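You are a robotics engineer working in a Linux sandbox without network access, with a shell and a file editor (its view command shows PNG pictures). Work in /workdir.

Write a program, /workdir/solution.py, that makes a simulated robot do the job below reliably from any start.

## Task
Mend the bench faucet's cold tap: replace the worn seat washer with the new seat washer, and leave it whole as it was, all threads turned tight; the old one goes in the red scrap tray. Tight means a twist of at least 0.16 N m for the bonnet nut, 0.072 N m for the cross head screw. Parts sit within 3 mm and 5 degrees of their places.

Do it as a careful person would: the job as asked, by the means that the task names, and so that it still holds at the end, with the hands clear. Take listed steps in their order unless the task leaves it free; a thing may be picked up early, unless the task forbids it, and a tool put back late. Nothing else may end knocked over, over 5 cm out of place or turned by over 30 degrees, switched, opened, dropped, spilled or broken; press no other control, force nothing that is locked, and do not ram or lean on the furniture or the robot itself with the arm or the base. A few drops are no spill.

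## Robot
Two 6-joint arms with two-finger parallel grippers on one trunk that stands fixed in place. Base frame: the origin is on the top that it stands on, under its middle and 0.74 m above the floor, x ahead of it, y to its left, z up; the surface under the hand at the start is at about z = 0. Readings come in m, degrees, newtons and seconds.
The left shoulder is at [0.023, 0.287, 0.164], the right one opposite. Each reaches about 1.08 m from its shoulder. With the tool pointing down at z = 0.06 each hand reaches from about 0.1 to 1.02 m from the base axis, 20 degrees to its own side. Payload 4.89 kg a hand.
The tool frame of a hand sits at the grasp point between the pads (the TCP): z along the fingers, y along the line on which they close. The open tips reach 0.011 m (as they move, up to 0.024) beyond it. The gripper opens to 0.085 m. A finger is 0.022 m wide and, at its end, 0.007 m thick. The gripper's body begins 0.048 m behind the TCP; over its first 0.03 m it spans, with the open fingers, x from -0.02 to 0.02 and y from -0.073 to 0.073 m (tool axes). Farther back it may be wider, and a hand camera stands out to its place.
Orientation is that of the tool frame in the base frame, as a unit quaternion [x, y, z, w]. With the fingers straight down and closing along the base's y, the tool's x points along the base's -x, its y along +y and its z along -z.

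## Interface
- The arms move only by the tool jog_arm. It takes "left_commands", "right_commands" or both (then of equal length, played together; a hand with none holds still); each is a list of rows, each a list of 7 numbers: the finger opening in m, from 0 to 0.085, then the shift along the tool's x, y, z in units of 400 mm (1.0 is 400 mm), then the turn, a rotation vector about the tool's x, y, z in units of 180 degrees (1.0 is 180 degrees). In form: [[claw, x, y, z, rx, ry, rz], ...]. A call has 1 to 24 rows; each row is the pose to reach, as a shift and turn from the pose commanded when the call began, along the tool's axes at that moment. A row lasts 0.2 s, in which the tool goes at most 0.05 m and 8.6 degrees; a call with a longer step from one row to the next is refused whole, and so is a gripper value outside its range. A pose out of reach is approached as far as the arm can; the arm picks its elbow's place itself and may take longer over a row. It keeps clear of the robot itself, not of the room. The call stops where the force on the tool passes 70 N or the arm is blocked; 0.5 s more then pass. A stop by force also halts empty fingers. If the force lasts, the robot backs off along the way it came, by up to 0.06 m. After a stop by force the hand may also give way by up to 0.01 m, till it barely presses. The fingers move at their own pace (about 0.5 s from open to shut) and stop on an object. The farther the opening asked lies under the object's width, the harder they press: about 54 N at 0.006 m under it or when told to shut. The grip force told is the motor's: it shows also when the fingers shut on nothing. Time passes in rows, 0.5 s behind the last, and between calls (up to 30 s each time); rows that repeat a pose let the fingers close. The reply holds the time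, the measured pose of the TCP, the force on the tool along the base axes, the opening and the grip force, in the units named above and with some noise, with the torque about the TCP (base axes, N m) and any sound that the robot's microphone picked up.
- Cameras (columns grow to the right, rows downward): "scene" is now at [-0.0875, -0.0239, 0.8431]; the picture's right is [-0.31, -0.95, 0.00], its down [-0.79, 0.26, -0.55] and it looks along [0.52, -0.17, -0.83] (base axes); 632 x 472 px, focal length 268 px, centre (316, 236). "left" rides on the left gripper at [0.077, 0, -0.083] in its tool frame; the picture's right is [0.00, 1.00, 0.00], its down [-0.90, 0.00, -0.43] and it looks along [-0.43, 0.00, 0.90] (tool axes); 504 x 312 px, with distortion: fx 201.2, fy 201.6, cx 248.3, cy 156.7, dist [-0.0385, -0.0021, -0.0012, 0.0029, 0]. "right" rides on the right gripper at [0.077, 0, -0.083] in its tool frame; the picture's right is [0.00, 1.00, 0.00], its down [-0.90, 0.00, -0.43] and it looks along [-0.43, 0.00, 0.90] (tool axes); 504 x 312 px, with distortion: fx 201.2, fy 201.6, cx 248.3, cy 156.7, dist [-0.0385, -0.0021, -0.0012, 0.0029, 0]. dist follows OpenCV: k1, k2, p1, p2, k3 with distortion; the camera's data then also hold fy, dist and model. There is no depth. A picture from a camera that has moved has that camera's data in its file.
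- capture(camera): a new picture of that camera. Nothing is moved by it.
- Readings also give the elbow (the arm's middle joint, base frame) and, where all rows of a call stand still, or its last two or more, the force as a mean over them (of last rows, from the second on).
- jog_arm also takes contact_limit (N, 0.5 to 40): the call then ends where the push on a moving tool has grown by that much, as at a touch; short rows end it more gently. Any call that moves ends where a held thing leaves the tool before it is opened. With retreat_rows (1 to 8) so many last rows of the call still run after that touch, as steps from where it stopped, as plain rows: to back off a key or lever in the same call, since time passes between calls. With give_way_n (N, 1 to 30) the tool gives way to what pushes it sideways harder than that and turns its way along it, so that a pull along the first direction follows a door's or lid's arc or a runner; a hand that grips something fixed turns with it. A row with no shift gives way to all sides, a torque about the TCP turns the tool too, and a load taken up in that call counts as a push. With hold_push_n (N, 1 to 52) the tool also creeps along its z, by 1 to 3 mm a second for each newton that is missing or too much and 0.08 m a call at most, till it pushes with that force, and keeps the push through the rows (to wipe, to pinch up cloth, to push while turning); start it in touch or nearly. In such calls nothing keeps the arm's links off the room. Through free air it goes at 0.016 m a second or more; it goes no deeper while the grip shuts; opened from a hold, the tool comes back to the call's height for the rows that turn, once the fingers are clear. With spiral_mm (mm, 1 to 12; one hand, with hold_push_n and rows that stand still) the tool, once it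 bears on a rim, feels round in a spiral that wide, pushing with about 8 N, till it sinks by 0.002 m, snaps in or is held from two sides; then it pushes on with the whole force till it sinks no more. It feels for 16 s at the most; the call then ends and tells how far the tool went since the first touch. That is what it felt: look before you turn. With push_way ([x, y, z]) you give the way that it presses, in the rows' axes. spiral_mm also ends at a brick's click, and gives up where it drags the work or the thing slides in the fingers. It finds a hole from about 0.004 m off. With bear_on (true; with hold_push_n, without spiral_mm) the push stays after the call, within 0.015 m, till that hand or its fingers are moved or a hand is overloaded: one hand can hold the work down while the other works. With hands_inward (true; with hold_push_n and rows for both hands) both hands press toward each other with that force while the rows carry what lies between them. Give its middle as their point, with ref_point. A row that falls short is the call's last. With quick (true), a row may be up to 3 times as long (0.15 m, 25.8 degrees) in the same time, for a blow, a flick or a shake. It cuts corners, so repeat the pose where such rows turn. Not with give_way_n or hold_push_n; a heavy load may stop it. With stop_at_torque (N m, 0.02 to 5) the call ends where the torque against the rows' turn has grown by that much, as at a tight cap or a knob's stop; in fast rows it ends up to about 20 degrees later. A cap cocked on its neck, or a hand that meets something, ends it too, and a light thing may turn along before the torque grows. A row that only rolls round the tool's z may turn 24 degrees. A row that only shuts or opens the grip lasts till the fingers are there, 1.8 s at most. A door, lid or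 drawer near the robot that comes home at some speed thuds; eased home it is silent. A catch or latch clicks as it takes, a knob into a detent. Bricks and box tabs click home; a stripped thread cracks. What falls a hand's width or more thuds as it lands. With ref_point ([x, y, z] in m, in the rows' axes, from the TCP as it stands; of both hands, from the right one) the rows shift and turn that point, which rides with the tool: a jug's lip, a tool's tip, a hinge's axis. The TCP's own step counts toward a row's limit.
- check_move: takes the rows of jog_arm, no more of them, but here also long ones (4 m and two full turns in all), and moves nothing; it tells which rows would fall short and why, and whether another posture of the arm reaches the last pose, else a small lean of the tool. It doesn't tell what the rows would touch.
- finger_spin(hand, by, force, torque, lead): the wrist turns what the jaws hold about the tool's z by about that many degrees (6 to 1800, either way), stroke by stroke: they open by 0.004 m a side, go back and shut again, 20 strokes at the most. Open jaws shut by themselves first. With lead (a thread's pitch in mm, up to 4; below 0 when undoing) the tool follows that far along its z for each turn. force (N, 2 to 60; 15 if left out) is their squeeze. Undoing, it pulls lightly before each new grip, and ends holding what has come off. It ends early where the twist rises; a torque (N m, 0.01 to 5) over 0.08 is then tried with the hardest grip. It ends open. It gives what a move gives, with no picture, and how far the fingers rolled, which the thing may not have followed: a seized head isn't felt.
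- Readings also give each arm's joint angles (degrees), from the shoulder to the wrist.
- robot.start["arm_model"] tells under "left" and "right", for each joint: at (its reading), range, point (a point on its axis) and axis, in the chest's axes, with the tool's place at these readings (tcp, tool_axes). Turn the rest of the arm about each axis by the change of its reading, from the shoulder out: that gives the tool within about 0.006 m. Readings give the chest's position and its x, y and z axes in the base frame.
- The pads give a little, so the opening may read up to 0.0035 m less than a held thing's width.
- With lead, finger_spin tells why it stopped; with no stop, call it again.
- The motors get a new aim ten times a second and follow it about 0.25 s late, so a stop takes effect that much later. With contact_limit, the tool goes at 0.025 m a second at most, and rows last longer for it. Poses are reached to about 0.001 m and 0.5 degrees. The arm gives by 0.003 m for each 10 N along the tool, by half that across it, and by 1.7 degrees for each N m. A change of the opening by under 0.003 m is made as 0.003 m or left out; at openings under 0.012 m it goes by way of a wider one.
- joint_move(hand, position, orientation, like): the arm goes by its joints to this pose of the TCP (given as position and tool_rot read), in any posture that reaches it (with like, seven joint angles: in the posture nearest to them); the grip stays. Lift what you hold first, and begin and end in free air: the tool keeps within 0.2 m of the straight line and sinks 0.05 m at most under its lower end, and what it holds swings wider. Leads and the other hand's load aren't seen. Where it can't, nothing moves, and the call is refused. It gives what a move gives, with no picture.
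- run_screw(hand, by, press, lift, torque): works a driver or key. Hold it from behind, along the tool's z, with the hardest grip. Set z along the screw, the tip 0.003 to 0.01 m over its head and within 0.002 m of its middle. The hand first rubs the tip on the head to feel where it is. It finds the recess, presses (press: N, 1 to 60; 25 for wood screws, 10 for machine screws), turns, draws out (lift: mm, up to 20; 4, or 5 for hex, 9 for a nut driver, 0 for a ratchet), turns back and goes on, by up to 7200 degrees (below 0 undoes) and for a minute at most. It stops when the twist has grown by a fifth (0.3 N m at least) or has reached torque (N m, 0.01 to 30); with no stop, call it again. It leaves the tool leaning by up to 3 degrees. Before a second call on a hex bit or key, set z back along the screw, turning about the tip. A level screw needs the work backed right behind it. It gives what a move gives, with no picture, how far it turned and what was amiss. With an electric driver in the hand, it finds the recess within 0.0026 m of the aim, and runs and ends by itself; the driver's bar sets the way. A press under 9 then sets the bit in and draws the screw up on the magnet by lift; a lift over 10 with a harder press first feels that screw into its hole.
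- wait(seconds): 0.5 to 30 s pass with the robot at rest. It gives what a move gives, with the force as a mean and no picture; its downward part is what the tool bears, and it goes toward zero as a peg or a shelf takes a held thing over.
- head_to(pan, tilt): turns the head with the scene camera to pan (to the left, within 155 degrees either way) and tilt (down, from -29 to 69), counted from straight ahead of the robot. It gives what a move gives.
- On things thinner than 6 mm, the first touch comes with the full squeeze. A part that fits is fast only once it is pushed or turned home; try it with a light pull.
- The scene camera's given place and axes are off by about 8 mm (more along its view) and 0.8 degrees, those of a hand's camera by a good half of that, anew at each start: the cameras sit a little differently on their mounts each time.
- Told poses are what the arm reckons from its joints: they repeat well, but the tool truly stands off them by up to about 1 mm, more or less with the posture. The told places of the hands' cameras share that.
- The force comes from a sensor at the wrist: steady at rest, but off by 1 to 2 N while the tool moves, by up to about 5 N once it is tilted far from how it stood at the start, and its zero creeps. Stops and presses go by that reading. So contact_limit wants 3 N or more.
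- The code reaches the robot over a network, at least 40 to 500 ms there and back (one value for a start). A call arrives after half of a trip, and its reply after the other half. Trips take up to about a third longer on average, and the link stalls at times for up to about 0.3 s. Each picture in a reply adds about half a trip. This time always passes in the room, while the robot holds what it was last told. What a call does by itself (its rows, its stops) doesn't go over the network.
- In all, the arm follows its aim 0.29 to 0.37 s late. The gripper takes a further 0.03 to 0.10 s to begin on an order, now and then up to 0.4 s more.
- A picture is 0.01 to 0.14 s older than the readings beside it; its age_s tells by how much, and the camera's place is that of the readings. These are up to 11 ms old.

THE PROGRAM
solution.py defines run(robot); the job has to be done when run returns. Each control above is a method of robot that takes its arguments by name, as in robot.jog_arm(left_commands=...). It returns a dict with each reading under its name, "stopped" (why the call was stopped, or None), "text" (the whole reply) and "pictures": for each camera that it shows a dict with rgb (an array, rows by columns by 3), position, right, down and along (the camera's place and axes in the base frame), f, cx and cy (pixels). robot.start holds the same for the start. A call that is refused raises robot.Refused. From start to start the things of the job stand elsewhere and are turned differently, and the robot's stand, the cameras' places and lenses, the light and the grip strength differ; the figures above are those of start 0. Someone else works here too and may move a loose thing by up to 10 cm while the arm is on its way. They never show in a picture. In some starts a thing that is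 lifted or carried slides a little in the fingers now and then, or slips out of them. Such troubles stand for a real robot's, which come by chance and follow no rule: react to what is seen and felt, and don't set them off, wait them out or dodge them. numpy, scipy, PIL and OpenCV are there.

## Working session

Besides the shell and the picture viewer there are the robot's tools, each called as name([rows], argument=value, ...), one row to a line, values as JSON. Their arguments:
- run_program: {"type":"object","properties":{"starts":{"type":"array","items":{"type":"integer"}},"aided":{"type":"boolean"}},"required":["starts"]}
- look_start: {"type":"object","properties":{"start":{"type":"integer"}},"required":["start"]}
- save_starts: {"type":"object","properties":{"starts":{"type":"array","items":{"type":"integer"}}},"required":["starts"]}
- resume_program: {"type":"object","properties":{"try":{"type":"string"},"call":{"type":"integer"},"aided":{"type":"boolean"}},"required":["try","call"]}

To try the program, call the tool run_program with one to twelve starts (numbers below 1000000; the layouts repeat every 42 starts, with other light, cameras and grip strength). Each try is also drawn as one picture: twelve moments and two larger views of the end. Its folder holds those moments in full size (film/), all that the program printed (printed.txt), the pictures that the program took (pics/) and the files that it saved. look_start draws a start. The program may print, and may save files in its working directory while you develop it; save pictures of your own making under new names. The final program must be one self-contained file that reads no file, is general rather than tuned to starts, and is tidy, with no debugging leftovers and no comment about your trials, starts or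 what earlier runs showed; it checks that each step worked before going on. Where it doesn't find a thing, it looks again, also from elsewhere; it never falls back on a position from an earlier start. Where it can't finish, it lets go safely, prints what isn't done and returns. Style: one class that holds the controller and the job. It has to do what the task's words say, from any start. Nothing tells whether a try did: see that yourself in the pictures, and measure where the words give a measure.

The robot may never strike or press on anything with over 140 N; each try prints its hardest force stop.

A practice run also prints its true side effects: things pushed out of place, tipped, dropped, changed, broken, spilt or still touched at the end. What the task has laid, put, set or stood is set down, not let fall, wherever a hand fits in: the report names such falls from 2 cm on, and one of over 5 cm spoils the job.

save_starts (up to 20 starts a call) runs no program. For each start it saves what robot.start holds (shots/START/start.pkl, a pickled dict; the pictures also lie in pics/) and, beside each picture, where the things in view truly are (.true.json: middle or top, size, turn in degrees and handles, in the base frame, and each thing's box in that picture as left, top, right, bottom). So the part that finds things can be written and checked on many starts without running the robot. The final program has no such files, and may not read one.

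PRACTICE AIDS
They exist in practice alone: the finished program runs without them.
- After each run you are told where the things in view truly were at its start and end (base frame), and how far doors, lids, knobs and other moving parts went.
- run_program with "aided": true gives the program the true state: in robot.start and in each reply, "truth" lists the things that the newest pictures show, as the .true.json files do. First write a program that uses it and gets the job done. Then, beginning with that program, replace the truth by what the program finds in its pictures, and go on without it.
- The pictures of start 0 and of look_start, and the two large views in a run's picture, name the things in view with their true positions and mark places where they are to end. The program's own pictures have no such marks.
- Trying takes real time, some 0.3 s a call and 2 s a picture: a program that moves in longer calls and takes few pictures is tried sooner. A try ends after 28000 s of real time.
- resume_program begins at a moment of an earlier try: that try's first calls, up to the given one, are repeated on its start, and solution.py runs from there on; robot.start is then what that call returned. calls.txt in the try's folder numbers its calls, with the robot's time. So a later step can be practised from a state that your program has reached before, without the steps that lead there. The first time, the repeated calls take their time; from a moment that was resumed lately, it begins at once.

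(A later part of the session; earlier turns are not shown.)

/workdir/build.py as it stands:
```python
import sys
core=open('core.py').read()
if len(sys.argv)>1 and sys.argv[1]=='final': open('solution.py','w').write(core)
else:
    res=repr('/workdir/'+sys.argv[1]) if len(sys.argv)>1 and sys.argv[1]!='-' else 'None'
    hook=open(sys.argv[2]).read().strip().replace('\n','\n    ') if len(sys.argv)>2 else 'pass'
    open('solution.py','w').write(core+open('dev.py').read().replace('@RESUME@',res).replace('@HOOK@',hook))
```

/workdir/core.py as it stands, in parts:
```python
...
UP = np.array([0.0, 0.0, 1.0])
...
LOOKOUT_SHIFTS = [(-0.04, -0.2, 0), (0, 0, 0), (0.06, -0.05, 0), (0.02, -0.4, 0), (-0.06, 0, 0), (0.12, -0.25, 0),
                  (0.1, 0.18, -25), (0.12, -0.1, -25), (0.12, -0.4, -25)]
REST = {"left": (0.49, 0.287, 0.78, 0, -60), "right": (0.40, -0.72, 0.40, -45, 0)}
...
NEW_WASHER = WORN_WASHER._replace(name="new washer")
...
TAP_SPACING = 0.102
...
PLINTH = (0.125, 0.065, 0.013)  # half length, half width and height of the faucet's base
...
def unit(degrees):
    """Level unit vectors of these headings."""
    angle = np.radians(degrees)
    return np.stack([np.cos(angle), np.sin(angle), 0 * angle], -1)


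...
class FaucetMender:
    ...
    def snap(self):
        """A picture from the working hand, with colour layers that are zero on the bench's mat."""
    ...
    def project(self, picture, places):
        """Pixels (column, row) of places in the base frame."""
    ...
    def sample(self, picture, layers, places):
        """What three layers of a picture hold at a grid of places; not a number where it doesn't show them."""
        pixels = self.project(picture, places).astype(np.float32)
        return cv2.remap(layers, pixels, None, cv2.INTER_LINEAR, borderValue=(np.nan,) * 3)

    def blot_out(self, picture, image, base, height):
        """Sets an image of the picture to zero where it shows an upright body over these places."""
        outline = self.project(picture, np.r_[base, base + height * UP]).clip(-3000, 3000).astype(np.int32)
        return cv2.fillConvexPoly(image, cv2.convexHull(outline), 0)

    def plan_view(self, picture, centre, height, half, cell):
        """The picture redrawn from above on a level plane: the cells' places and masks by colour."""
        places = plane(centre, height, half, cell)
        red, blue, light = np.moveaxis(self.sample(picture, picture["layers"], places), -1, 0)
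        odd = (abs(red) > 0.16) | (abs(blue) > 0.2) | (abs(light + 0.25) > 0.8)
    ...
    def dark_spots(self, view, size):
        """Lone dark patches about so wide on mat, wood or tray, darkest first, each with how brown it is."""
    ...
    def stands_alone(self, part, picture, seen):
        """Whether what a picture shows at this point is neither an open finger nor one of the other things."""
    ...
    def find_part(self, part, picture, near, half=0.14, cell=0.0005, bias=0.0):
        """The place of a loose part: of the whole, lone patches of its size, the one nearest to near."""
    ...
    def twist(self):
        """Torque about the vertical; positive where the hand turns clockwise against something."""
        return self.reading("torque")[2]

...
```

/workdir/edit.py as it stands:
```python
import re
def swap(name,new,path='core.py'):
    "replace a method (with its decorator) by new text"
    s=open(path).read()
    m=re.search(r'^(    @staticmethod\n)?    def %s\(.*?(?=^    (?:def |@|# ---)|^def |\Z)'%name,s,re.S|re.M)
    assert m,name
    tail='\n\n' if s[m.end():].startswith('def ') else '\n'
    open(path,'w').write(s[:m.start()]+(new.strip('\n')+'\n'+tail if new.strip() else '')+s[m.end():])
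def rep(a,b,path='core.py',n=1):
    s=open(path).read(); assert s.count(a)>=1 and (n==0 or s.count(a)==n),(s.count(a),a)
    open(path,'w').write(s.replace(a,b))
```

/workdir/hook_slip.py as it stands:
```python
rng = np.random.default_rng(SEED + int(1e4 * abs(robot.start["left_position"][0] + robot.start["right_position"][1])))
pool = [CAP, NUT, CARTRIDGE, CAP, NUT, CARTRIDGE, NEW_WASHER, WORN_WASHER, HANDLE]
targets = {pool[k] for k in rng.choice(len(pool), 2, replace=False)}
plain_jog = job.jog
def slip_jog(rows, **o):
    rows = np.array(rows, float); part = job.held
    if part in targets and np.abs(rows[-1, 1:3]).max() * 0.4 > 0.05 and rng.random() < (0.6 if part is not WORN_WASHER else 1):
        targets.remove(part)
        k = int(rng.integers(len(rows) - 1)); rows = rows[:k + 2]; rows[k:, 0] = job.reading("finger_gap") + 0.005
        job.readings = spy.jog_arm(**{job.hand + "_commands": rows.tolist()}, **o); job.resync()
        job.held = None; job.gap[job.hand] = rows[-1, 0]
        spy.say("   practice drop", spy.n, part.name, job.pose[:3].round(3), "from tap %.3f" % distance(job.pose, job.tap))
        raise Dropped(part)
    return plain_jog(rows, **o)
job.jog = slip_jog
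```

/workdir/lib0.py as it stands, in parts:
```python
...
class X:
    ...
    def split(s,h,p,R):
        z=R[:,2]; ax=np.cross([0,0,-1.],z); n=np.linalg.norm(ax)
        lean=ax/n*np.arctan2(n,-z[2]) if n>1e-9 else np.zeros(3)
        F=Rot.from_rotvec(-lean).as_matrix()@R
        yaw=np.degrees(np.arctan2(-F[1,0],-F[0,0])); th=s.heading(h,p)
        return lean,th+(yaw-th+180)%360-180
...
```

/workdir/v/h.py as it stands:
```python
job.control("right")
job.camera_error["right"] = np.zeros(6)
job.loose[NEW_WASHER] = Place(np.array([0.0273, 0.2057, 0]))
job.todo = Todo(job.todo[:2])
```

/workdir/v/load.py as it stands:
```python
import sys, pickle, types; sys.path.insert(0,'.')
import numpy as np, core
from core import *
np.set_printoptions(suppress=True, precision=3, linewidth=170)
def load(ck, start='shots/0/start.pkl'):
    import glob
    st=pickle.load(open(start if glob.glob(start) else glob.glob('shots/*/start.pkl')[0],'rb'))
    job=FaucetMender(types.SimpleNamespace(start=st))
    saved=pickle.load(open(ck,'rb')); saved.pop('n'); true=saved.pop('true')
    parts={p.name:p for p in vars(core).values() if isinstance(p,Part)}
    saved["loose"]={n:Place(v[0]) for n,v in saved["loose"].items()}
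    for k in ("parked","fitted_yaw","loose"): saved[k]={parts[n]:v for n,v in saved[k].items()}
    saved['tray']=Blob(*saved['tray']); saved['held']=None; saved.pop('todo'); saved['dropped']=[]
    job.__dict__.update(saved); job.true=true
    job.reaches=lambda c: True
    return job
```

View /workdir/v/a.png

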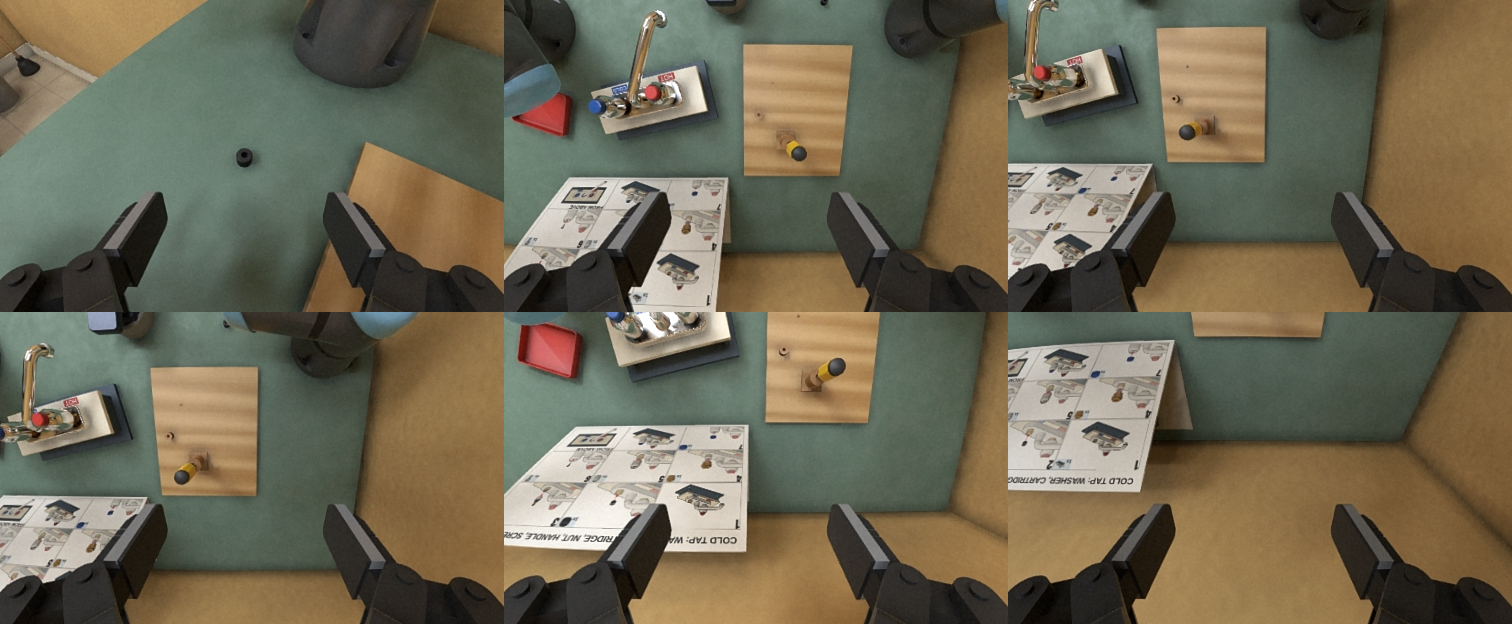

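```bash
cd /workdir && cat runs/070_start95/pics/117_left.json; cat >> v/load.py <<'EOF'
import json, cv2
from PIL import Image
def pic(job, path):
    d=json.load(open(path+'.json')); d['rgb']=np.array(Image.open(path+'.png').convert('RGB'))
    d.setdefault('f',d.get('fx'))
    for k in ('position','right','down','along'): d[k]=np.array(d[k])
    hand=path.split('_')[-1]; job.hand=hand
    job.robot.capture=lambda camera:{'pictures':{hand:d}}
    return job.snap()
EOF
python - <<'EOF'
import sys; sys.path.insert(0,'v')
from load import *
job=load('runs/068_start95/x_ck11.pkl'); job.loose={}
p=pic(job,'runs/070_start95/pics/117_left')
near=np.array([0.0273,0.2057,0])
view=job.plan_view(p,near,0.01,0.14,0.0005)
print(job.tint, [ (b,br) for b,br in job.dark_spots(view,0.014)])
c=280
print(view['light'][c-40:c+41:8,c-40:c+41:8].round(2)); print(view['mat'][c-40:c+41:8,c-40:c+41:8]*1)
print(job.find_part(NEW_WASHER,p,near))
for b,br in job.dark_spots(view,0.014): print(job.stands_alone(NEW_WASHER,p,b.centre))
EOF
```

```text
{"position": [0.0698, 0.1297, 0.1694], "right": [0.8658, 0.5004, 0.0041], "down": [0.4382, -0.7542, -0.489], "along": [-0.2417, 0.4252, -0.8723], "f": 201.2, "cx": 248.3, "cy": 156.7, "fy": 201.6, "dist": [-0.0385, -0.0021, -0.0012, 0.0029, 0], "model": "radial", "age_s": 0.031}{'right': array([-0.125, -0.152,  4.564], dtype=float32), 'left': array([-0.148, -0.13 ,  4.625], dtype=float32)} [(Blob(centre=array([0.023, 0.205, 0.01 ]), short=0.014544973373413086, long=0.019102962493896484, angle=122.0053825378418, fill=0.7946513303421132), np.float32(0.006680697))]
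[[ 0.17  0.15  0.14  0.15  0.15  0.15  0.14  0.13  0.11  0.14  0.13]
 [ 0.17  0.14  0.12  0.1   0.09  0.1   0.12  0.1   0.13  0.12  0.12]
 [ 0.15  0.14  0.09  0.04 -0.12 -0.54 -0.56  0.03  0.09  0.11  0.14]
 [ 0.13  0.11  0.05 -0.45 -0.55 -1.55 -1.35 -0.43  0.09  0.12  0.12]
 [ 0.11  0.1   0.04 -1.34 -0.67 -1.15 -0.96 -0.49  0.07  0.1   0.11]
 [ 0.14  0.11  0.03 -1.24 -1.45 -0.82 -0.81 -0.15  0.04  0.11  0.12]
 [ 0.14  0.14  0.06 -0.07 -0.36 -0.39 -0.25 -0.11  0.05  0.13  0.13]
 [ 0.16  0.16  0.11  0.04 -0.03 -0.14 -0.12  0.04  0.1   0.13  0.13]
 [ 0.18  0.17  0.14  0.13  0.09  0.04  0.07  0.11  0.12  0.12  0.13]
 [ 0.16  0.17  0.16  0.15  0.13  0.12  0.12  0.13  0.12  0.11  0.13]
 [ 0.13  0.14  0.13  0.14  0.12  0.13  0.14  0.11  0.11  0.14  0.12]]
[[1 1 1 1 1 1 1 1 1 1 1]
 [1 1 1 1 1 1 1 1 1 1 1]
 [1 1 1 1 1 1 1 1 1 1 1]
 [1 1 1 1 0 0 0 1 1 1 1]
 [1 1 1 0 0 0 0 1 1 1 1]
 [1 1 1 0 0 0 1 1 1 1 1]
 [1 1 1 1 1 1 1 1 1 1 1]
 [1 1 1 1 1 1 1 1 1 1 1]
 [1 1 1 1 1 1 1 1 1 1 1]
 [1 1 1 1 1 1 1 1 1 1 1]
 [1 1 1 1 1 1 1 1 1 1 1]]
None
True
```

```bash
cd /workdir && cat > v/e8.py <<'EOF'
import sys; sys.path.insert(0,'.')
from edit import *
swap('blot_out','''
    def blot_out(self, picture, image, base, height):
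        """Sets an image of the picture to zero where it shows an upright body over these places."""
        body = np.r_[base, base + height * UP]
        in_front = body[(body - picture["position"]) @ picture["along"] > 0.02]
        if len(in_front):
            cv2.fillConvexPoly(image, cv2.convexHull(self.project(picture, in_front).astype(np.int32)), 0)
        return image
''')
rep("(0.1, 0.18, -25), (0.12, -0.1, -25), (0.12, -0.4, -25)]","(-0.04, -0.15, 18), (0.04, 0.12, -15), (0.04, -0.15, -15), (0.04, -0.42, -15)]")
EOF
python v/e8.py && python - <<'EOF'
import sys; sys.path.insert(0,'v')
from load import *
job=load('runs/068_start95/x_ck11.pkl'); job.loose={}
p=pic(job,'runs/070_start95/pics/117_left')
print(job.find_part(NEW_WASHER,p,np.array([0.0273,0.2057,0])))
EOF
python build.py runs/068_start95/x_ck11.pkl v/h.py
```

```text
Place(foot=array([0.022, 0.207, 0.   ]), angle=None, edge=array([], shape=(0, 3), dtype=float64), rough=False)
```

resume_program(try="068_start95", call=59, aided=true)

```text
start 95: the program ran to its end; ended at 328 s after 121 calls; force stops 0; side effects: none; picture: runs/071_start95/film.png
truly, at the start (base frame, m): bench faucet middle [0.205, -0.166, 0.077], turned -78.0 degrees; fluted cold handle middle [0.244, -0.21, 0.116], turned -78.0 degrees; blue button cap middle [0.244, -0.21, 0.144], turned -78.0 degrees; scrap top [0.244, -0.456, 0.004], turned -108.0 degrees; short cross screwdriver middle [0.324, 0.135, 0.086], turned -90.0 degrees; faucet leaflet middle [0.515, -0.215, 0.133], turned -90.0 degrees; faucet parts board middle [0.263, 0.154, 0.03], turned -90.0 degrees
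truly, at the end (base frame, m): bench faucet middle [0.205, -0.167, 0.077], turned -78.0 degrees; new seat washer middle [0.35, -0.509, 0.006], turned 152.0 degrees; fluted cold handle middle [0.244, -0.21, 0.116], turned -78.0 degrees; blue button cap middle [0.244, -0.21, 0.144], turned -78.0 degrees; scrap top [0.244, -0.456, 0.004], turned -108.0 degrees; faucet leaflet middle [0.515, -0.215, 0.133], turned -90.0 degrees; red scrap tray middle [0.244, -0.456, 0.011], turned -108.0 degrees; short cross screwdriver middle [0.324, 0.135, 0.086], turned -90.0 degrees; faucet parts board middle [0.263, 0.154, 0.03], turned -90.0 degrees
The cold tap has its new washer and is whole again.
```

```bash
cd /workdir && cut -c1-170 runs/071_start95/x_log.txt | grep "find_\|set_down\|~held\|!!\|~moved\|close_on" | head -40
```

```text
   ~moved 13 new seat washer [0.086, 0.131, 0.006] -> [0.026, 0.206, 0.006] yaw 158.0 154.0 tilt 0
   ~find_part new washer [0.026 0.204 0.   ] angle 0 n=0 err 2.0 true [0.026, 0.206, 0.006] tilt 0 yaw 154.0
 52  162.8 l    32.9   192.5   24.3  -60.1  54.9 F  -0.2   0.0   1.1 Tz  0.00 g 12.0 18N set_fingers<close_on<shut_at<grip_loose<take_loose<lay_ready  
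   ~held 53 new seat washer [-6.5 -0.2 23.1] tilt 1 
 56  173.0 l    57.0   149.9   66.1  -60.1  54.9 F  -0.7   0.6   0.0 Tz -0.03 g 12.0 18N move<travel<set_down<shift_loose<take_loose<lay_ready  
 57  175.0 l    57.6   150.8  213.1  -60.1  54.9 F  -0.8  -0.1   0.4 Tz -0.08 g 12.0 18N move<travel<set_down<shift_loose<take_loose<lay_ready  
 58  178.4 l   476.9   279.3  213.0  -60.1  54.9 F  -0.7   0.7   0.9 Tz  0.00 g 12.0 19N move<travel<set_down<shift_loose<take_loose<lay_ready  
 59  180.6 l   476.9   278.9   50.3  -60.1  54.8 F  -0.3   0.4   1.2 Tz  0.02 g 12.0 18N move<travel<set_down<shift_loose<take_loose<lay_ready  
 60  184.7 l   476.7   278.9   24.2  -60.1  54.9 F  -0.9   0.5   1.4 Tz -0.07 g 12.0 19N feel<set_down<shift_loose<take_loose<lay_ready  STOP
 61  186.6 l   476.6   278.9   24.1  -60.1  54.9 F  -0.8   0.2   0.9 Tz -0.05 g 29.6  0N set_fingers<open_for<set_down<shift_loose<take_loose<lay_rea  
 62  188.6 l   476.5   278.7   73.9  -59.9  54.9 F  -0.4   0.6   0.5 Tz  0.00 g 29.6  0N move<set_down<shift_loose<take_loose<lay_ready  
   ~find_part new washer [0.4703 0.2914 0.    ] angle 0 n=0 err 1.4 true [0.469, 0.292, 0.006] tilt 0 yaw 155.0
 80  224.4 r   470.1   291.5   26.3  -59.9   0.1 F   0.1   0.5  -0.1 Tz  0.01 g 12.0 18N set_fingers<close_on<shut_at<grip_loose<take_loose<lay_ready  
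   ~held 81 new seat washer [ 1.4  0.3 20. ] tilt 0 
 84  229.4 r   470.1   292.0  213.0  -59.9   0.1 F  -0.4   0.7  -0.5 Tz -0.01 g 12.0 18N move<travel<set_down<shift_loose<take_loose<lay_ready  
 85  232.6 r   405.4  -128.2  213.1  -59.9   0.1 F  -0.2   0.6   0.1 Tz -0.01 g 12.0 17N move<travel<set_down<shift_loose<take_loose<lay_ready  
   ~held 85 new seat washer [ 1.2  0.2 22.1] tilt 1 (SLID)
 86  235.8 r   348.2  -509.6  214.1  -59.9  -0.1 F   0.0   0.8   1.0 Tz  0.00 g 12.0 18N move<travel<set_down<shift_loose<take_loose<lay_ready  
 87  238.1 r   348.6  -509.6   52.7  -59.9  -0.1 F  -0.1   0.4   0.6 Tz  0.01 g 12.0 18N move<travel<set_down<shift_loose<take_loose<lay_ready  
 88  242.0 r   349.2  -509.8   27.7  -59.9  -0.1 F   0.0   0.2   0.4 Tz  0.01 g 12.0 17N feel<set_down<shift_loose<take_loose<lay_ready  STOP
 89  244.0 r   349.2  -509.8   27.8  -59.9  -0.1 F   0.2   0.5  -0.4 Tz  0.02 g 29.6  0N set_fingers<open_for<set_down<shift_loose<take_loose<lay_rea  
 90  246.0 r   349.2  -509.7   77.8  -59.9  -0.1 F   0.1   0.1  -0.1 Tz -0.01 g 29.6  0N move<set_down<shift_loose<take_loose<lay_ready  
   ~find_part new washer [ 0.3497 -0.5096  0.    ] angle 0 n=0 err 0.9 true [0.349, -0.509, 0.006] tilt 0 yaw 152.0
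100  262.1 r   349.8  -509.1   26.0  -59.9   0.3 F   0.1   0.5   0.9 Tz  0.01 g 12.0 17N set_fingers<close_on<shut_at<grip_loose<take_loose<lay_ready  
104  269.9 r   350.3  -508.5   27.5 -149.7   0.4 F   0.5   0.4  -0.1 Tz  0.00 g 12.5 17N set_fingers<close_on<round_at<take_loose<lay_ready  
108  277.5 r   349.9  -509.4   27.6  -60.1  -0.1 F  -0.6   0.6  -0.8 Tz  0.00 g 12.0 17N set_fingers<close_on<round_at<take_loose<lay_ready  
112  284.1 r   349.3  -509.0  209.5  -60.1  -0.1 F  -0.3   0.2  -1.0 Tz  0.00 g 28.3  0N move<travel<hover_over_tap<grip_at_tap<find_axis  
113  287.7 r   292.2  -348.4  209.6   43.8   0.0 F   0.5  -0.4  -0.4 Tz  0.00 g 28.3  0N move<travel<hover_over_tap<grip_at_tap<find_axis  
114  291.1 r   244.3  -211.8  210.0  131.6   0.2 F  -0.4  -0.5   0.2 Tz  0.01 g 28.3  0N move<travel<hover_over_tap<grip_at_tap<find_axis  
115  293.1 r   244.3  -211.9  209.9  131.5   0.2 F  -0.4  -0.5   0.2 Tz  0.01 g 55.6  0N set_fingers<open_for<grip_at_tap<find_axis  
116  294.5 r   244.0  -211.8  183.0  131.5  -0.2 F  -1.1  -0.6   0.0 Tz  0.01 g 55.6  0N move<settle<grip_at_tap<find_axis  
117  295.9 r   243.9  -211.8  183.1  131.5  -0.2 F  -0.9  -0.7   0.1 Tz  0.02 g 55.6  0N move<settle<grip_at_tap<find_axis  
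118  297.3 r   243.4  -212.2  182.1  131.5   0.1 F  -0.3  -0.1   0.6 Tz  0.01 g 55.6  0N move<settle<grip_at_tap<find_axis  
119  301.1 r   243.6  -212.4  130.9  131.5   0.1 F   0.5   0.0   0.1 Tz  0.01 g 55.6  0N feel<grip_at_tap<find_axis  
120  302.5 r   243.6  -212.4  130.9  131.5   0.1 F   0.6  -0.1   0.2 Tz  0.01 g 55.6  0N move<settle<grip_at_tap<find_axis  
121  304.5 r   244.3  -211.5  131.9  131.5   0.1 F   4.4   1.7   2.0 Tz  0.01 g 39.5 39N set_fingers<close_on<grip_at_tap<find_axis  
122  306.9 r   244.4  -211.4  131.9  131.5   0.1 F   0.1  -0.6  -0.8 Tz  0.00 g 54.9  0N set_fingers<open_for<find_axis  
123  309.2 r   242.8  -212.0  191.7  131.5   0.1 F  -0.3   0.3  -0.9 Tz -0.02 g 54.9  0N move<rise<find_axis  
124  311.2 r   243.5  -212.4  191.2   71.4   0.1 F   0.0   0.2  -0.1 Tz  0.00 g 54.9  0N roll<turn_to<travel<hover_over_tap<grip_at_tap<find_axis  
125  312.7 r   243.9  -211.5  209.5   71.4  -0.1 F   0.4   0.6  -0.2 Tz  0.00 g 54.9  0N move<travel<hover_over_tap<grip_at_tap<find_axis  
```

```bash
cd /workdir && awk 'length>120{print FILENAME":"FNR": "length": "$0}' core.py
```

```text
core.py:680: 123:         return [(places - self.tap) @ unit(self.tap_yaw + turn) + shift for turn, shift in ((0, TAP_SPACING / 2), (90, 0))]
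core.py:684: 122:         along, across = np.meshgrid(*(np.linspace(-half - spare, half + spare, int(half / 0.003)) for half in PLINTH[:2]))
core.py:784: 123:         strip = self.sample(picture, picture["rgb"].astype(np.float32), line + np.linspace(-4e-3, 4e-3, 9)[:, None] * side)
core.py:1353: 123:         """Touches the handle's rim with the tip to learn how far that stands out; a touch beside the rim doesn't count."""
core.py:1362: 121:         """Sets the tip on the screw at a yaw and turns it, up to this twist. True if the tip has ended in the recess."""
```

```bash
cd /workdir && cat > v/e9.py <<'EOF'
import sys; sys.path.insert(0,'.')
from edit import *
rep('''        return [(places - self.tap) @ unit(self.tap_yaw + turn) + shift for turn, shift in ((0, TAP_SPACING / 2), (90, 0))]
''','''        offsets = places - self.tap
        return offsets @ unit(self.tap_yaw) + TAP_SPACING / 2, offsets @ unit(self.tap_yaw + 90)
''')
rep('''        along, across = np.meshgrid(*(np.linspace(-half - spare, half + spare, int(half / 0.003)) for half in PLINTH[:2]))
''','''        along, across = np.meshgrid(*(np.linspace(-1, 1, int(half / 0.003)) * (half + spare) for half in PLINTH[:2]))
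''')
rep('''        strip = self.sample(picture, picture["rgb"].astype(np.float32), line + np.linspace(-4e-3, 4e-3, 9)[:, None] * side)
''','''        band = line + np.linspace(-0.004, 0.004, 9)[:, None] * side
        strip = self.sample(picture, picture["rgb"].astype(np.float32), band)
''')
rep("Touches the handle's rim with the tip to learn how far that stands out; a touch beside the rim doesn't count.","Touches the handle's rim to learn how far the tip stands out; a touch beside the rim doesn't count.")
rep("Sets the tip on the screw at a yaw and turns it, up to this twist. True if the tip has ended in the recess.","Sets the tip on the screw at a yaw and turns it, up to this twist. True if it ends in the recess.")
EOF
python v/e9.py && cp core.py old/core_072.py && sed 's/SEED/11/' hook_slip.py > v/h.py && python build.py - v/h.py
```

```text
(no output)
```

run_program(starts=[3,8,9,11,12,13,18,20,26,27,30,41], aided=true)

```text
start 3: the program ran to its end; ended at 1221 s after 677 calls; force stops 0; side effects: none; picture: runs/072_start3/film.png
truly, at the start (base frame, m): bench faucet middle [0.232, -0.174, 0.077], turned -128.0 degrees; fluted cold handle middle [0.224, -0.231, 0.116], turned -128.0 degrees; blue button cap middle [0.224, -0.231, 0.144], turned -128.0 degrees; faucet leaflet middle [0.525, -0.143, 0.133], turned -90.0 degrees; short cross screwdriver middle [0.32, 0.138, 0.086], turned -89.0 degrees
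truly, at the end (base frame, m): bench faucet middle [0.232, -0.174, 0.077], turned -128.0 degrees; new seat washer middle [0.224, -0.231, 0.096], turned 72.0 degrees; fluted cold handle middle [0.223, -0.231, 0.116], turned -129.0 degrees; blue button cap middle [0.223, -0.231, 0.144], turned -129.0 degrees; worn seat washer middle [0.216, -0.444, 0.01], turned -170.0 degrees; scrap top [0.213, -0.446, 0.004], turned -88.0 degrees; faucet leaflet middle [0.525, -0.143, 0.133], turned -90.0 degrees
   practice drop 299 cartridge [ 0.27  -0.288  0.212] from tap 0.074
The cold tap has its new washer and is whole again.

start 8: the program ran to its end; ended at 1396 s after 756 calls; force stops 0; side effects: none; picture: runs/072_start8/film.png
truly, at the start (base frame, m): bench faucet middle [0.376, -0.038, 0.077], turned -76.0 degrees; fluted cold handle middle [0.416, -0.08, 0.116], turned -76.0 degrees; blue button cap middle [0.416, -0.08, 0.144], turned -76.0 degrees; scrap top [0.338, -0.338, 0.004], turned -113.0 degrees; short cross screwdriver middle [0.376, 0.261, 0.086], turned -94.0 degrees; red scrap tray middle [0.338, -0.338, 0.011], turned -113.0 degrees; faucet leaflet middle [0.625, -0.075, 0.133], turned -90.0 degrees; red shop towel middle [0.323, -0.624, 0.018], its own corners [[0.279, -0.615, 0.001], [0.243, -0.682, 0.015], [0.362, -0.772, 0.003], [0.341, -0.497, 0.001]], 33% lying open
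truly, at the end (base frame, m): bench faucet middle [0.376, -0.038, 0.077], turned -76.0 degrees; fluted cold handle middle [0.416, -0.08, 0.116], turned -166.0 degrees; blue button cap middle [0.416, -0.081, 0.144], turned -118.0 degrees; worn seat washer middle [0.366, -0.318, 0.01], turned -55.0 degrees; scrap top [0.336, -0.346, 0.004], turned -111.0 degrees; short cross screwdriver middle [0.373, 0.259, 0.086], turned -95.0 degrees; faucet parts board middle [0.314, 0.286, 0.03], turned -94.0 degrees; red shop towel middle [0.323, -0.624, 0.018], its own corners [[0.279, -0.615, 0.001], [0.243, -0.682, 0.015], [0.362, -0.772, 0.003], [0.341, -0.497, 0.001]], 33% lying open
   practice drop 637 blue cap [ 0.416 -0.08   0.214] from tap 0.001
The cold tap has its new washer and is whole again.

start 9: the program ran to its end; ended at 1935 s after 1146 calls; force stops 0; side effects: none; picture: runs/072_start9/film.png
truly, at the start (base frame, m): bench faucet middle [0.189, -0.094, 0.077], turned -103.0 degrees; new seat washer middle [0.171, 0.141, 0.015], turned 90.0 degrees; fluted cold handle middle [0.206, -0.15, 0.116], turned -103.0 degrees; blue button cap middle [0.206, -0.15, 0.144], turned -103.0 degrees; scrap top [0.259, -0.427, 0.004], turned -53.0 degrees; faucet leaflet middle [0.548, 0.014, 0.133], turned -90.0 degrees; short cross screwdriver middle [0.315, 0.206, 0.086], turned -97.0 degrees
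truly, at the end (base frame, m): bench faucet middle [0.189, -0.094, 0.077], turned -103.0 degrees; new seat washer middle [0.206, -0.149, 0.096], turned -178.0 degrees; fluted cold handle middle [0.206, -0.15, 0.116], turned -41.0 degrees; blue button cap middle [0.206, -0.15, 0.144], turned -103.0 degrees; worn seat washer middle [0.259, -0.419, 0.01], turned -166.0 degrees; scrap top [0.259, -0.427, 0.004], turned -53.0 degrees; red scrap tray middle [0.259, -0.427, 0.011], turned -53.0 degrees
   practice drop 274 bonnet nut [ 0.244 -0.213  0.217] from tap 0.074
   practice drop 442 cartridge [ 0.363 -0.251  0.212] from tap 0.187
   !! 597 stopped in row 5 (right hand): the held thing left the tool; the commanded pose is now the measured one
The cold tap has its new washer and is whole again.

start 11: the program ran to its end; ended at 1710 s after 996 calls; force stops 0; side effects: none; picture: runs/072_start11/film.png
truly, at the start (base frame, m): bench faucet middle [0.205, -0.166, 0.077], turned -78.0 degrees; fluted cold handle middle [0.244, -0.21, 0.116], turned -78.0 degrees; blue button cap middle [0.244, -0.21, 0.144], turned -78.0 degrees; scrap top [0.244, -0.456, 0.004], turned -108.0 degrees; faucet leaflet middle [0.515, -0.215, 0.133], turned -90.0 degrees; short cross screwdriver middle [0.324, 0.135, 0.086], turned -90.0 degrees; red scrap tray middle [0.244, -0.456, 0.011], turned -108.0 degrees; red shop towel middle [0.223, -0.724, 0.018], its own corners [[0.179, -0.715, 0.001], [0.144, -0.782, 0.015], [0.262, -0.872, 0.003], [0.241, -0.597, 0.001]], 33% lying open
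truly, at the end (base frame, m): bench faucet middle [0.204, -0.167, 0.077], turned -78.0 degrees; new seat washer middle [0.243, -0.211, 0.096], turned -81.0 degrees; fluted cold handle middle [0.243, -0.21, 0.116], turned -79.0 degrees; blue button cap middle [0.243, -0.21, 0.144], turned -11.0 degrees; worn seat washer middle [0.26, -0.462, 0.01], turned 167.0 degrees; scrap top [0.244, -0.457, 0.004], turned -108.0 degrees; faucet leaflet middle [0.515, -0.215, 0.133], turned -90.0 degrees
   practice drop 116 blue cap [ 0.284 -0.315  0.214] from tap 0.112
   practice drop 355 cartridge [ 0.322 -0.421  0.212] from tap 0.224
The cold tap has its new washer and is whole again.

start 12: the program ran to its end; ended at 1934 s after 978 calls; force stops 0; side effects: none; picture: runs/072_start12/film.png
truly, at the start (base frame, m): bench faucet middle [0.26, 0.065, 0.077], turned -61.0 degrees; fluted cold handle middle [0.31, 0.034, 0.116], turned -61.0 degrees; blue button cap middle [0.31, 0.034, 0.144], turned -61.0 degrees; scrap top [0.298, -0.24, 0.004], turned -69.0 degrees; short cross screwdriver middle [0.396, 0.371, 0.086], turned -85.0 degrees; faucet leaflet middle [0.623, 0.051, 0.133], turned -91.0 degrees; red scrap tray middle [0.298, -0.24, 0.011], turned -69.0 degrees; faucet parts board middle [0.333, 0.385, 0.03], turned -85.0 degrees
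truly, at the end (base frame, m): bench faucet middle [0.26, 0.065, 0.077], turned -61.0 degrees; fluted cold handle middle [0.31, 0.034, 0.116], turned -62.0 degrees; blue button cap middle [0.31, 0.034, 0.144], turned -7.0 degrees; scrap top [0.298, -0.24, 0.004], turned -69.0 degrees; short cross screwdriver middle [0.393, 0.371, 0.085], turned -84.0 degrees; faucet parts board middle [0.329, 0.385, 0.03], turned -85.0 degrees; red shop towel middle [0.323, -0.524, 0.018], its own corners [[0.279, -0.515, 0.001], [0.243, -0.582, 0.015], [0.361, -0.673, 0.003], [0.341, -0.397, 0.001]], 33% lying open
   practice drop 114 blue cap [ 0.209 -0.07   0.214] from tap 0.145
The cold tap has its new washer and is whole again.

start 13: the program ran to its end; ended at 888 s after 459 calls; force stops 0; side effects: none; picture: runs/072_start13/film.png
truly, at the start (base frame, m): bench faucet middle [0.272, -0.155, 0.077], turned -109.0 degrees; fluted cold handle middle [0.282, -0.212, 0.116], turned -109.0 degrees; blue button cap middle [0.282, -0.212, 0.144], turned -109.0 degrees; faucet leaflet middle [0.629, -0.217, 0.133], turned -89.0 degrees; short cross screwdriver middle [0.409, 0.19, 0.086], turned -86.0 degrees; red shop towel middle [0.323, -0.724, 0.018], its own corners [[0.279, -0.715, 0.001], [0.244, -0.782, 0.015], [0.362, -0.872, 0.003], [0.341, -0.597, 0.001]], 33% lying open
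truly, at the end (base frame, m): bench faucet middle [0.271, -0.155, 0.077], turned -109.0 degrees; new seat washer middle [0.412, -0.25, 0.006], turned 29.0 degrees; fluted cold handle middle [0.38, -0.32, 0.024], turned -109.0 degrees; blue button cap middle [0.15, -0.161, 0.007], turned -109.0 degrees; cold stem cartridge middle [0.417, 0.032, 0.021], turned -110.0 degrees; bonnet nut middle [0.45, -0.35, 0.013], turned 11.0 degrees; worn seat washer middle [0.449, -0.429, 0.006], turned 166.0 degrees; scrap top [0.318, -0.441, 0.004], turned -102.0 degrees; red scrap tray middle [0.318, -0.441, 0.011], turned -102.0 degrees; faucet leaflet middle [0.629, -0.217, 0.133], turned -89.0 degrees; red shop towel middle [0.323, -0.724, 0.018], its own corners [[0.279, -0.715, 0.001], [0.244, -0.782, 0.015], [0.362, -0.872, 0.003], [0.341, -0.597, 0.001]], 33% lying open
   practice drop 301 cartridge [ 0.392 -0.005  0.212] from tap 0.235
   practice drop 403 worn washer [ 0.326 -0.422  0.214] from tap 0.215
Stopped: the worn washer met nothing to stand on. Not done: pick up the worn washer, which has slipped out; put the worn washer in the scrap tray; fit the new washer; fit the cartridge; fit and tighten the bonnet nut; fit the handle and its screw; tighten the screw; fit the cap; clear the hand.

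start 18: the program ran to its end; ended at 1342 s after 710 calls; force stops 0; side effects: none; picture: runs/072_start18/film.png
truly, at the start (base frame, m): bench faucet middle [0.288, -0.182, 0.077], turned -124.0 degrees; fluted cold handle middle [0.283, -0.24, 0.116], turned -124.0 degrees; blue button cap middle [0.283, -0.24, 0.144], turned -124.0 degrees; scrap top [0.345, -0.46, 0.004], turned -91.0 degrees; faucet leaflet middle [0.625, -0.16, 0.133], turned -90.0 degrees; short cross screwdriver middle [0.347, 0.126, 0.086], turned -101.0 degrees; red shop towel middle [0.323, -0.724, 0.018], its own corners [[0.279, -0.715, 0.001], [0.244, -0.782, 0.015], [0.362, -0.872, 0.003], [0.341, -0.597, 0.001]], 33% lying open; red scrap tray middle [0.345, -0.46, 0.011], turned -91.0 degrees; faucet parts board middle [0.291, 0.157, 0.03], turned -101.0 degrees
truly, at the end (base frame, m): bench faucet middle [0.288, -0.182, 0.077], turned -124.0 degrees; new seat washer middle [0.283, -0.24, 0.096], turned 130.0 degrees; fluted cold handle middle [0.283, -0.24, 0.116], turned -130.0 degrees; blue button cap middle [0.283, -0.24, 0.144], turned -124.0 degrees; worn seat washer middle [0.344, -0.459, 0.01], turned 126.0 degrees; scrap top [0.345, -0.46, 0.004], turned -91.0 degrees; faucet leaflet middle [0.625, -0.16, 0.133], turned -90.0 degrees; red scrap tray middle [0.345, -0.46, 0.011], turned -91.0 degrees
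   practice drop 285 cartridge [ 0.41  -0.369  0.213] from tap 0.181
The cold tap has its new washer and is whole again.

start 20: the program ran to its end; ended at 1218 s after 751 calls; force stops 0; side effects: none; picture: runs/072_start20/film.png
truly, at the start (base frame, m): bench faucet middle [0.371, -0.133, 0.077], turned -86.0 degrees; fluted cold handle middle [0.404, -0.181, 0.116], turned -86.0 degrees; blue button cap middle [0.404, -0.181, 0.144], turned -86.0 degrees; scrap top [0.329, -0.427, 0.004], turned -99.0 degrees; short cross screwdriver middle [0.41, 0.143, 0.086], turned -92.0 degrees; faucet leaflet middle [0.632, -0.15, 0.133], turned -90.0 degrees; red shop towel middle [0.323, -0.724, 0.018], its own corners [[0.279, -0.715, 0.001], [0.244, -0.782, 0.015], [0.362, -0.872, 0.003], [0.341, -0.597, 0.001]], 33% lying open; faucet parts board middle [0.349, 0.164, 0.03], turned -92.0 degrees
truly, at the end (base frame, m): bench faucet middle [0.371, -0.133, 0.077], turned -86.0 degrees; new seat washer middle [0.404, -0.181, 0.096], turned 130.0 degrees; fluted cold handle middle [0.404, -0.182, 0.116], turned -86.0 degrees; blue button cap middle [0.404, -0.182, 0.144], turned -77.0 degrees; worn seat washer middle [0.328, -0.426, 0.01], turned 149.0 degrees; scrap top [0.329, -0.427, 0.004], turned -99.0 degrees; red scrap tray middle [0.329, -0.427, 0.011], turned -99.0 degrees; faucet leaflet middle [0.632, -0.15, 0.133], turned -90.0 degrees
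   practice drop 126 blue cap [ 0.425 -0.308  0.214] from tap 0.129
   practice drop 383 cartridge [ 0.15  -0.08   0.212] from tap 0.273
The cold tap has its new washer and is whole again.

start 26: the program ran to its end; ended at 2212 s after 1375 calls; force stops 0; side effects: bf bonnet was dropped, not set down; picture: runs/072_start26/film.png
truly, at the start (base frame, m): bench faucet middle [0.232, -0.098, 0.077], turned -111.0 degrees; fluted cold handle middle [0.241, -0.156, 0.116], turned -111.0 degrees; blue button cap middle [0.241, -0.156, 0.144], turned -111.0 degrees; scrap top [0.275, -0.349, 0.004], turned -108.0 degrees; faucet leaflet middle [0.565, -0.171, 0.133], turned -92.0 degrees; short cross screwdriver middle [0.344, 0.201, 0.086], turned -96.0 degrees; red shop towel middle [0.273, -0.674, 0.018], its own corners [[0.229, -0.665, 0.001], [0.193, -0.732, 0.015], [0.311, -0.823, 0.003], [0.291, -0.547, 0.001]], 33% lying open
truly, at the end (base frame, m): bench faucet middle [0.232, -0.098, 0.077], turned -111.0 degrees; new seat washer middle [0.241, -0.156, 0.096], turned -53.0 degrees; fluted cold handle middle [0.241, -0.156, 0.116], turned -111.0 degrees; blue button cap middle [0.241, -0.156, 0.144], turned -178.0 degrees; worn seat washer middle [0.304, -0.315, 0.01], turned 157.0 degrees; scrap top [0.276, -0.347, 0.004], turned -108.0 degrees; faucet leaflet middle [0.565, -0.171, 0.133], turned -92.0 degrees; red scrap tray middle [0.276, -0.347, 0.011], turned -108.0 degrees
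   practice drop 108 blue cap [ 0.296 -0.26   0.214] from tap 0.118
   !! 475 stopped in row 5 (right hand): the held thing left the tool; the commanded pose is now the measured one
   !! 538 stopped in row 5 (right hand): the held thing left the tool; the commanded pose is now the measured one
   practice drop 783 bonnet nut [ 0.361 -0.2    0.218] from tap 0.128
The cold tap has its new washer and is whole again.

start 27: the program ran to its end; ended at 1508 s after 942 calls; force stops 0; side effects: none; picture: runs/072_start27/film.png
truly, at the start (base frame, m): bench faucet middle [0.243, -0.137, 0.077], turned -104.0 degrees; fluted cold handle middle [0.259, -0.193, 0.116], turned -104.0 degrees; blue button cap middle [0.259, -0.193, 0.144], turned -104.0 degrees; scrap top [0.299, -0.386, 0.004], turned -63.0 degrees; faucet leaflet middle [0.578, -0.2, 0.133], turned -89.0 degrees; short cross screwdriver middle [0.366, 0.13, 0.086], turned -89.0 degrees; red shop towel middle [0.273, -0.674, 0.018], its own corners [[0.229, -0.665, 0.001], [0.193, -0.732, 0.015], [0.312, -0.822, 0.003], [0.291, -0.547, 0.001]], 33% lying open; faucet parts board middle [0.304, 0.148, 0.03], turned -89.0 degrees; red scrap tray middle [0.299, -0.386, 0.011], turned -63.0 degrees
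truly, at the end (base frame, m): bench faucet middle [0.243, -0.137, 0.077], turned -104.0 degrees; new seat washer middle [0.259, -0.193, 0.096], turned 23.0 degrees; fluted cold handle middle [0.259, -0.193, 0.116], turned -101.0 degrees; blue button cap middle [0.259, -0.193, 0.144], turned -104.0 degrees; worn seat washer middle [0.323, -0.398, 0.01], turned 155.0 degrees; scrap top [0.298, -0.389, 0.004], turned -63.0 degrees; faucet leaflet middle [0.578, -0.2, 0.133], turned -89.0 degrees; red scrap tray middle [0.298, -0.389, 0.011], turned -63.0 degrees
   practice drop 265 bonnet nut [ 0.348 -0.348  0.218] from tap 0.179
   practice drop 471 cartridge [ 0.259 -0.193  0.212] from tap 0.000
The cold tap has its new washer and is whole again.

start 30: the program ran to its end; ended at 746 s after 436 calls; force stops 0; side effects: none; picture: runs/072_start30/film.png
truly, at the start (base frame, m): bench faucet middle [0.31, -0.191, 0.077], turned -91.0 degrees; fluted cold handle middle [0.339, -0.242, 0.116], turned -91.0 degrees; blue button cap middle [0.339, -0.242, 0.144], turned -91.0 degrees; scrap top [0.3, -0.419, 0.004], turned -106.0 degrees; short cross screwdriver middle [0.32, 0.122, 0.086], turned -88.0 degrees; faucet leaflet middle [0.573, -0.146, 0.133], turned -87.0 degrees
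truly, at the end (base frame, m): 
   practice drop 264 bonnet nut [ 0.389 -0.571  0.217] from tap 0.332
   practice drop 383 worn washer [ 0.323 -0.381  0.212] from tap 0.140
Stopped: the worn washer met nothing to stand on. Not done: pick up the worn washer, which has slipped out; put the worn washer in the scrap tray; fit the new washer; fit the cartridge; fit and tighten the bonnet nut; fit the handle and its screw; tighten the screw; fit the cap; clear the hand.

start 41: the program ran to its end; ended at 1038 s after 763 calls; force stops 0; side effects: bf washer worn was dropped, not set down; picture: runs/072_start41/film.png
truly, at the start (base frame, m): bench faucet middle [0.241, -0.141, 0.077], turned -120.0 degrees; new seat washer middle [0.196, 0.187, 0.015], turned 13.0 degrees; fluted cold handle middle [0.241, -0.2, 0.116], turned -120.0 degrees; blue button cap middle [0.241, -0.2, 0.144], turned -120.0 degrees; scrap top [0.318, -0.473, 0.004], turned -104.0 degrees; short cross screwdriver middle [0.384, 0.158, 0.086], turned -98.0 degrees; faucet leaflet middle [0.617, -0.17, 0.133], turned -94.0 degrees; red shop towel middle [0.323, -0.724, 0.018], its own corners [[0.279, -0.715, 0.001], [0.244, -0.782, 0.015], [0.362, -0.872, 0.003], [0.341, -0.597, 0.001]], 33% lying open; red scrap tray middle [0.318, -0.473, 0.011], turned -104.0 degrees
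truly, at the end (base frame, m): bench faucet middle [0.241, -0.141, 0.077], turned -120.0 degrees; new seat washer middle [0.359, -0.269, 0.006], turned 11.0 degrees; fluted cold handle middle [0.409, -0.21, 0.024], turned -120.0 degrees; blue button cap middle [0.109, -0.14, 0.007], turned -119.0 degrees; cold stem cartridge middle [0.4, -0.34, 0.021], turned -120.0 degrees; scrap top [0.318, -0.473, 0.004], turned -104.0 degrees; red shop towel middle [0.316, -0.72, 0.014], its own corners [[0.255, -0.72, 0.003], [0.239, -0.778, 0.011], [0.363, -0.875, 0.002], [0.344, -0.594, 0.001]], 36% lying open; red scrap tray middle [0.318, -0.473, 0.011], turned -104.0 degrees
   practice drop 317 worn washer [ 0.252 -0.243  0.213] from tap 0.044
Stopped: the right arm has no clear way. Not done: pick up the worn washer, which has slipped out; put the worn washer in the scrap tray; fit the new washer; fit the cartridge; fit and tighten the bonnet nut; fit the handle and its screw; tighten the screw; fit the cap; clear the hand.
```

```bash
cd /workdir && for s in 13 30; do echo == $s; grep -v "capture\|check:" runs/072_start$s/x_log.txt | tail -26 | cut -c1-150 | grep -v "let_go"; done
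```

```text
== 13
433  825.9 r   324.0  -393.3   86.1   99.9  -0.1 F  -0.5  -0.5  -0.4 Tz -0.01 g 84.8  0N move<travel<look_from<grip_loose<take_loose<lay_ready<retrie 
   ~find_part worn washer None true [0.321, -0.392, 0.01] tilt 0 yaw 166.0
436  829.1 r   324.1  -393.4   86.2   99.9  -0.1 F  -0.5  -0.9  -0.4 Tz -0.01 g 28.9  0N set_fingers<open_for<shut_at<grip_loose<take_loose<lay_ready 
437  830.7 r   325.0  -393.8   81.1   99.9  -0.1 F   0.3  -0.6   0.2 Tz  0.00 g 28.9  0N feel<shut_at<grip_loose<take_loose<lay_ready<retrieve  
438  832.1 r   325.0  -393.8   81.1   99.9  -0.1 F   0.3  -0.6   0.0 Tz  0.00 g 28.9  0N move<settle<shut_at<grip_loose<take_loose<lay_ready<retrieve 
439  836.1 r   325.4  -393.2   28.0  100.0   0.0 F   0.2  -0.8  -0.1 Tz -0.01 g 28.9  0N feel<shut_at<grip_loose<take_loose<lay_ready<retrieve  STOP
440  838.1 r   325.5  -393.3   28.6   99.9  -0.0 F  -0.3  -0.3   2.8 Tz -0.01 g 11.9 22N set_fingers<close_on<shut_at<grip_loose<take_loose<lay_ready 
   ~moved 440 red scrap tray [0.325, -0.439, 0.011] -> [0.318, -0.441, 0.011] yaw -102.0 -102.0 tilt 0
441  840.1 r   325.4  -393.3   46.6   99.8  -0.0 F  -0.4  -0.6  -1.2 Tz  0.00 g 11.9 22N move<shift_loose<take_loose<lay_ready<retrieve  
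   ~held 441 worn seat washer [-1.3  0.1 18.6] tilt 1 
444  842.9 r   325.1  -393.5  212.4   99.9  -0.1 F   0.0  -0.5  -0.9 Tz -0.02 g 11.9 21N move<travel<set_down<shift_loose<take_loose<lay_ready<retrie 
445  844.9 r   450.4  -430.2  212.5   99.8  -0.2 F   0.2  -0.1  -0.4 Tz -0.01 g 11.9 22N move<travel<set_down<shift_loose<take_loose<lay_ready<retrie 
446  846.9 r   450.3  -429.9   54.7   99.8  -0.2 F   0.3  -0.9  -0.1 Tz  0.00 g 11.9 22N move<travel<set_down<shift_loose<take_loose<lay_ready<retrie 
447  851.3 r   450.1  -430.7   24.5   99.8  -0.2 F  -0.9  -0.6   3.0 Tz  0.00 g 11.9 21N feel<set_down<shift_loose<take_loose<lay_ready<retrieve  
   ~pull worn washer held at 0
== 30
   ~find_part worn washer None true [] tilt [] yaw []
409  688.8 r   321.7  -440.1   85.9   20.1  14.9 F  -1.0  -1.3   0.2 Tz  0.00 g 29.6  0N set_fingers<open_for<shut_at<grip_loose<take_loose<lay_ready 
410  690.2 r   320.8  -439.6   81.6   20.1  14.9 F   0.2  -1.9   0.3 Tz -0.04 g 29.6  0N feel<shut_at<grip_loose<take_loose<lay_ready<retrieve  
411  691.3 r   320.9  -439.6   81.6   20.1  14.9 F   0.0  -1.9   0.4 Tz -0.03 g 29.6  0N move<settle<shut_at<grip_loose<take_loose<lay_ready<retrieve 
412  695.1 r   307.8  -445.1   29.3   20.1  14.9 F  -0.1  -1.2   1.0 Tz  0.00 g 29.6  0N feel<shut_at<grip_loose<take_loose<lay_ready<retrieve  STOP
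413  696.9 r   307.9  -445.0   30.2   20.1  14.9 F  -1.1  -1.6   3.9 Tz -0.04 g 14.0 24N set_fingers<close_on<shut_at<grip_loose<take_loose<lay_ready 
414  698.6 r   310.3  -444.3   47.5   20.1  14.9 F  -0.9  -1.2  -0.2 Tz -0.04 g 14.0 25N move<shift_loose<take_loose<lay_ready<retrieve  
417  700.4 r   322.3  -439.2   95.7   20.1  14.9 F  -0.8  -1.1  -0.1 Tz -0.02 g 14.0 24N move<travel<set_down<shift_loose<take_loose<lay_ready<retrie 
418  701.9 r   322.4  -439.2  212.9   20.1  14.9 F  -0.8  -2.1  -0.3 Tz -0.07 g 14.0 24N move<travel<set_down<shift_loose<take_loose<lay_ready<retrie 
419  704.1 r   450.4  -620.2  212.2   20.1  14.9 F  -0.7  -1.0   0.4 Tz  0.00 g 14.0 25N move<travel<set_down<shift_loose<take_loose<lay_ready<retrie 
420  705.8 r   449.6  -620.0   56.1   20.1  14.9 F  -0.7  -1.4   1.3 Tz  0.00 g 14.0 25N move<travel<set_down<shift_loose<take_loose<lay_ready<retrie 
421  710.0 r   450.3  -620.2   25.6   20.1  14.9 F  -1.9  -0.4   3.4 Tz  0.02 g 14.0 24N feel<set_down<shift_loose<take_loose<lay_ready<retrieve  
   ~pull worn washer held at 0
```

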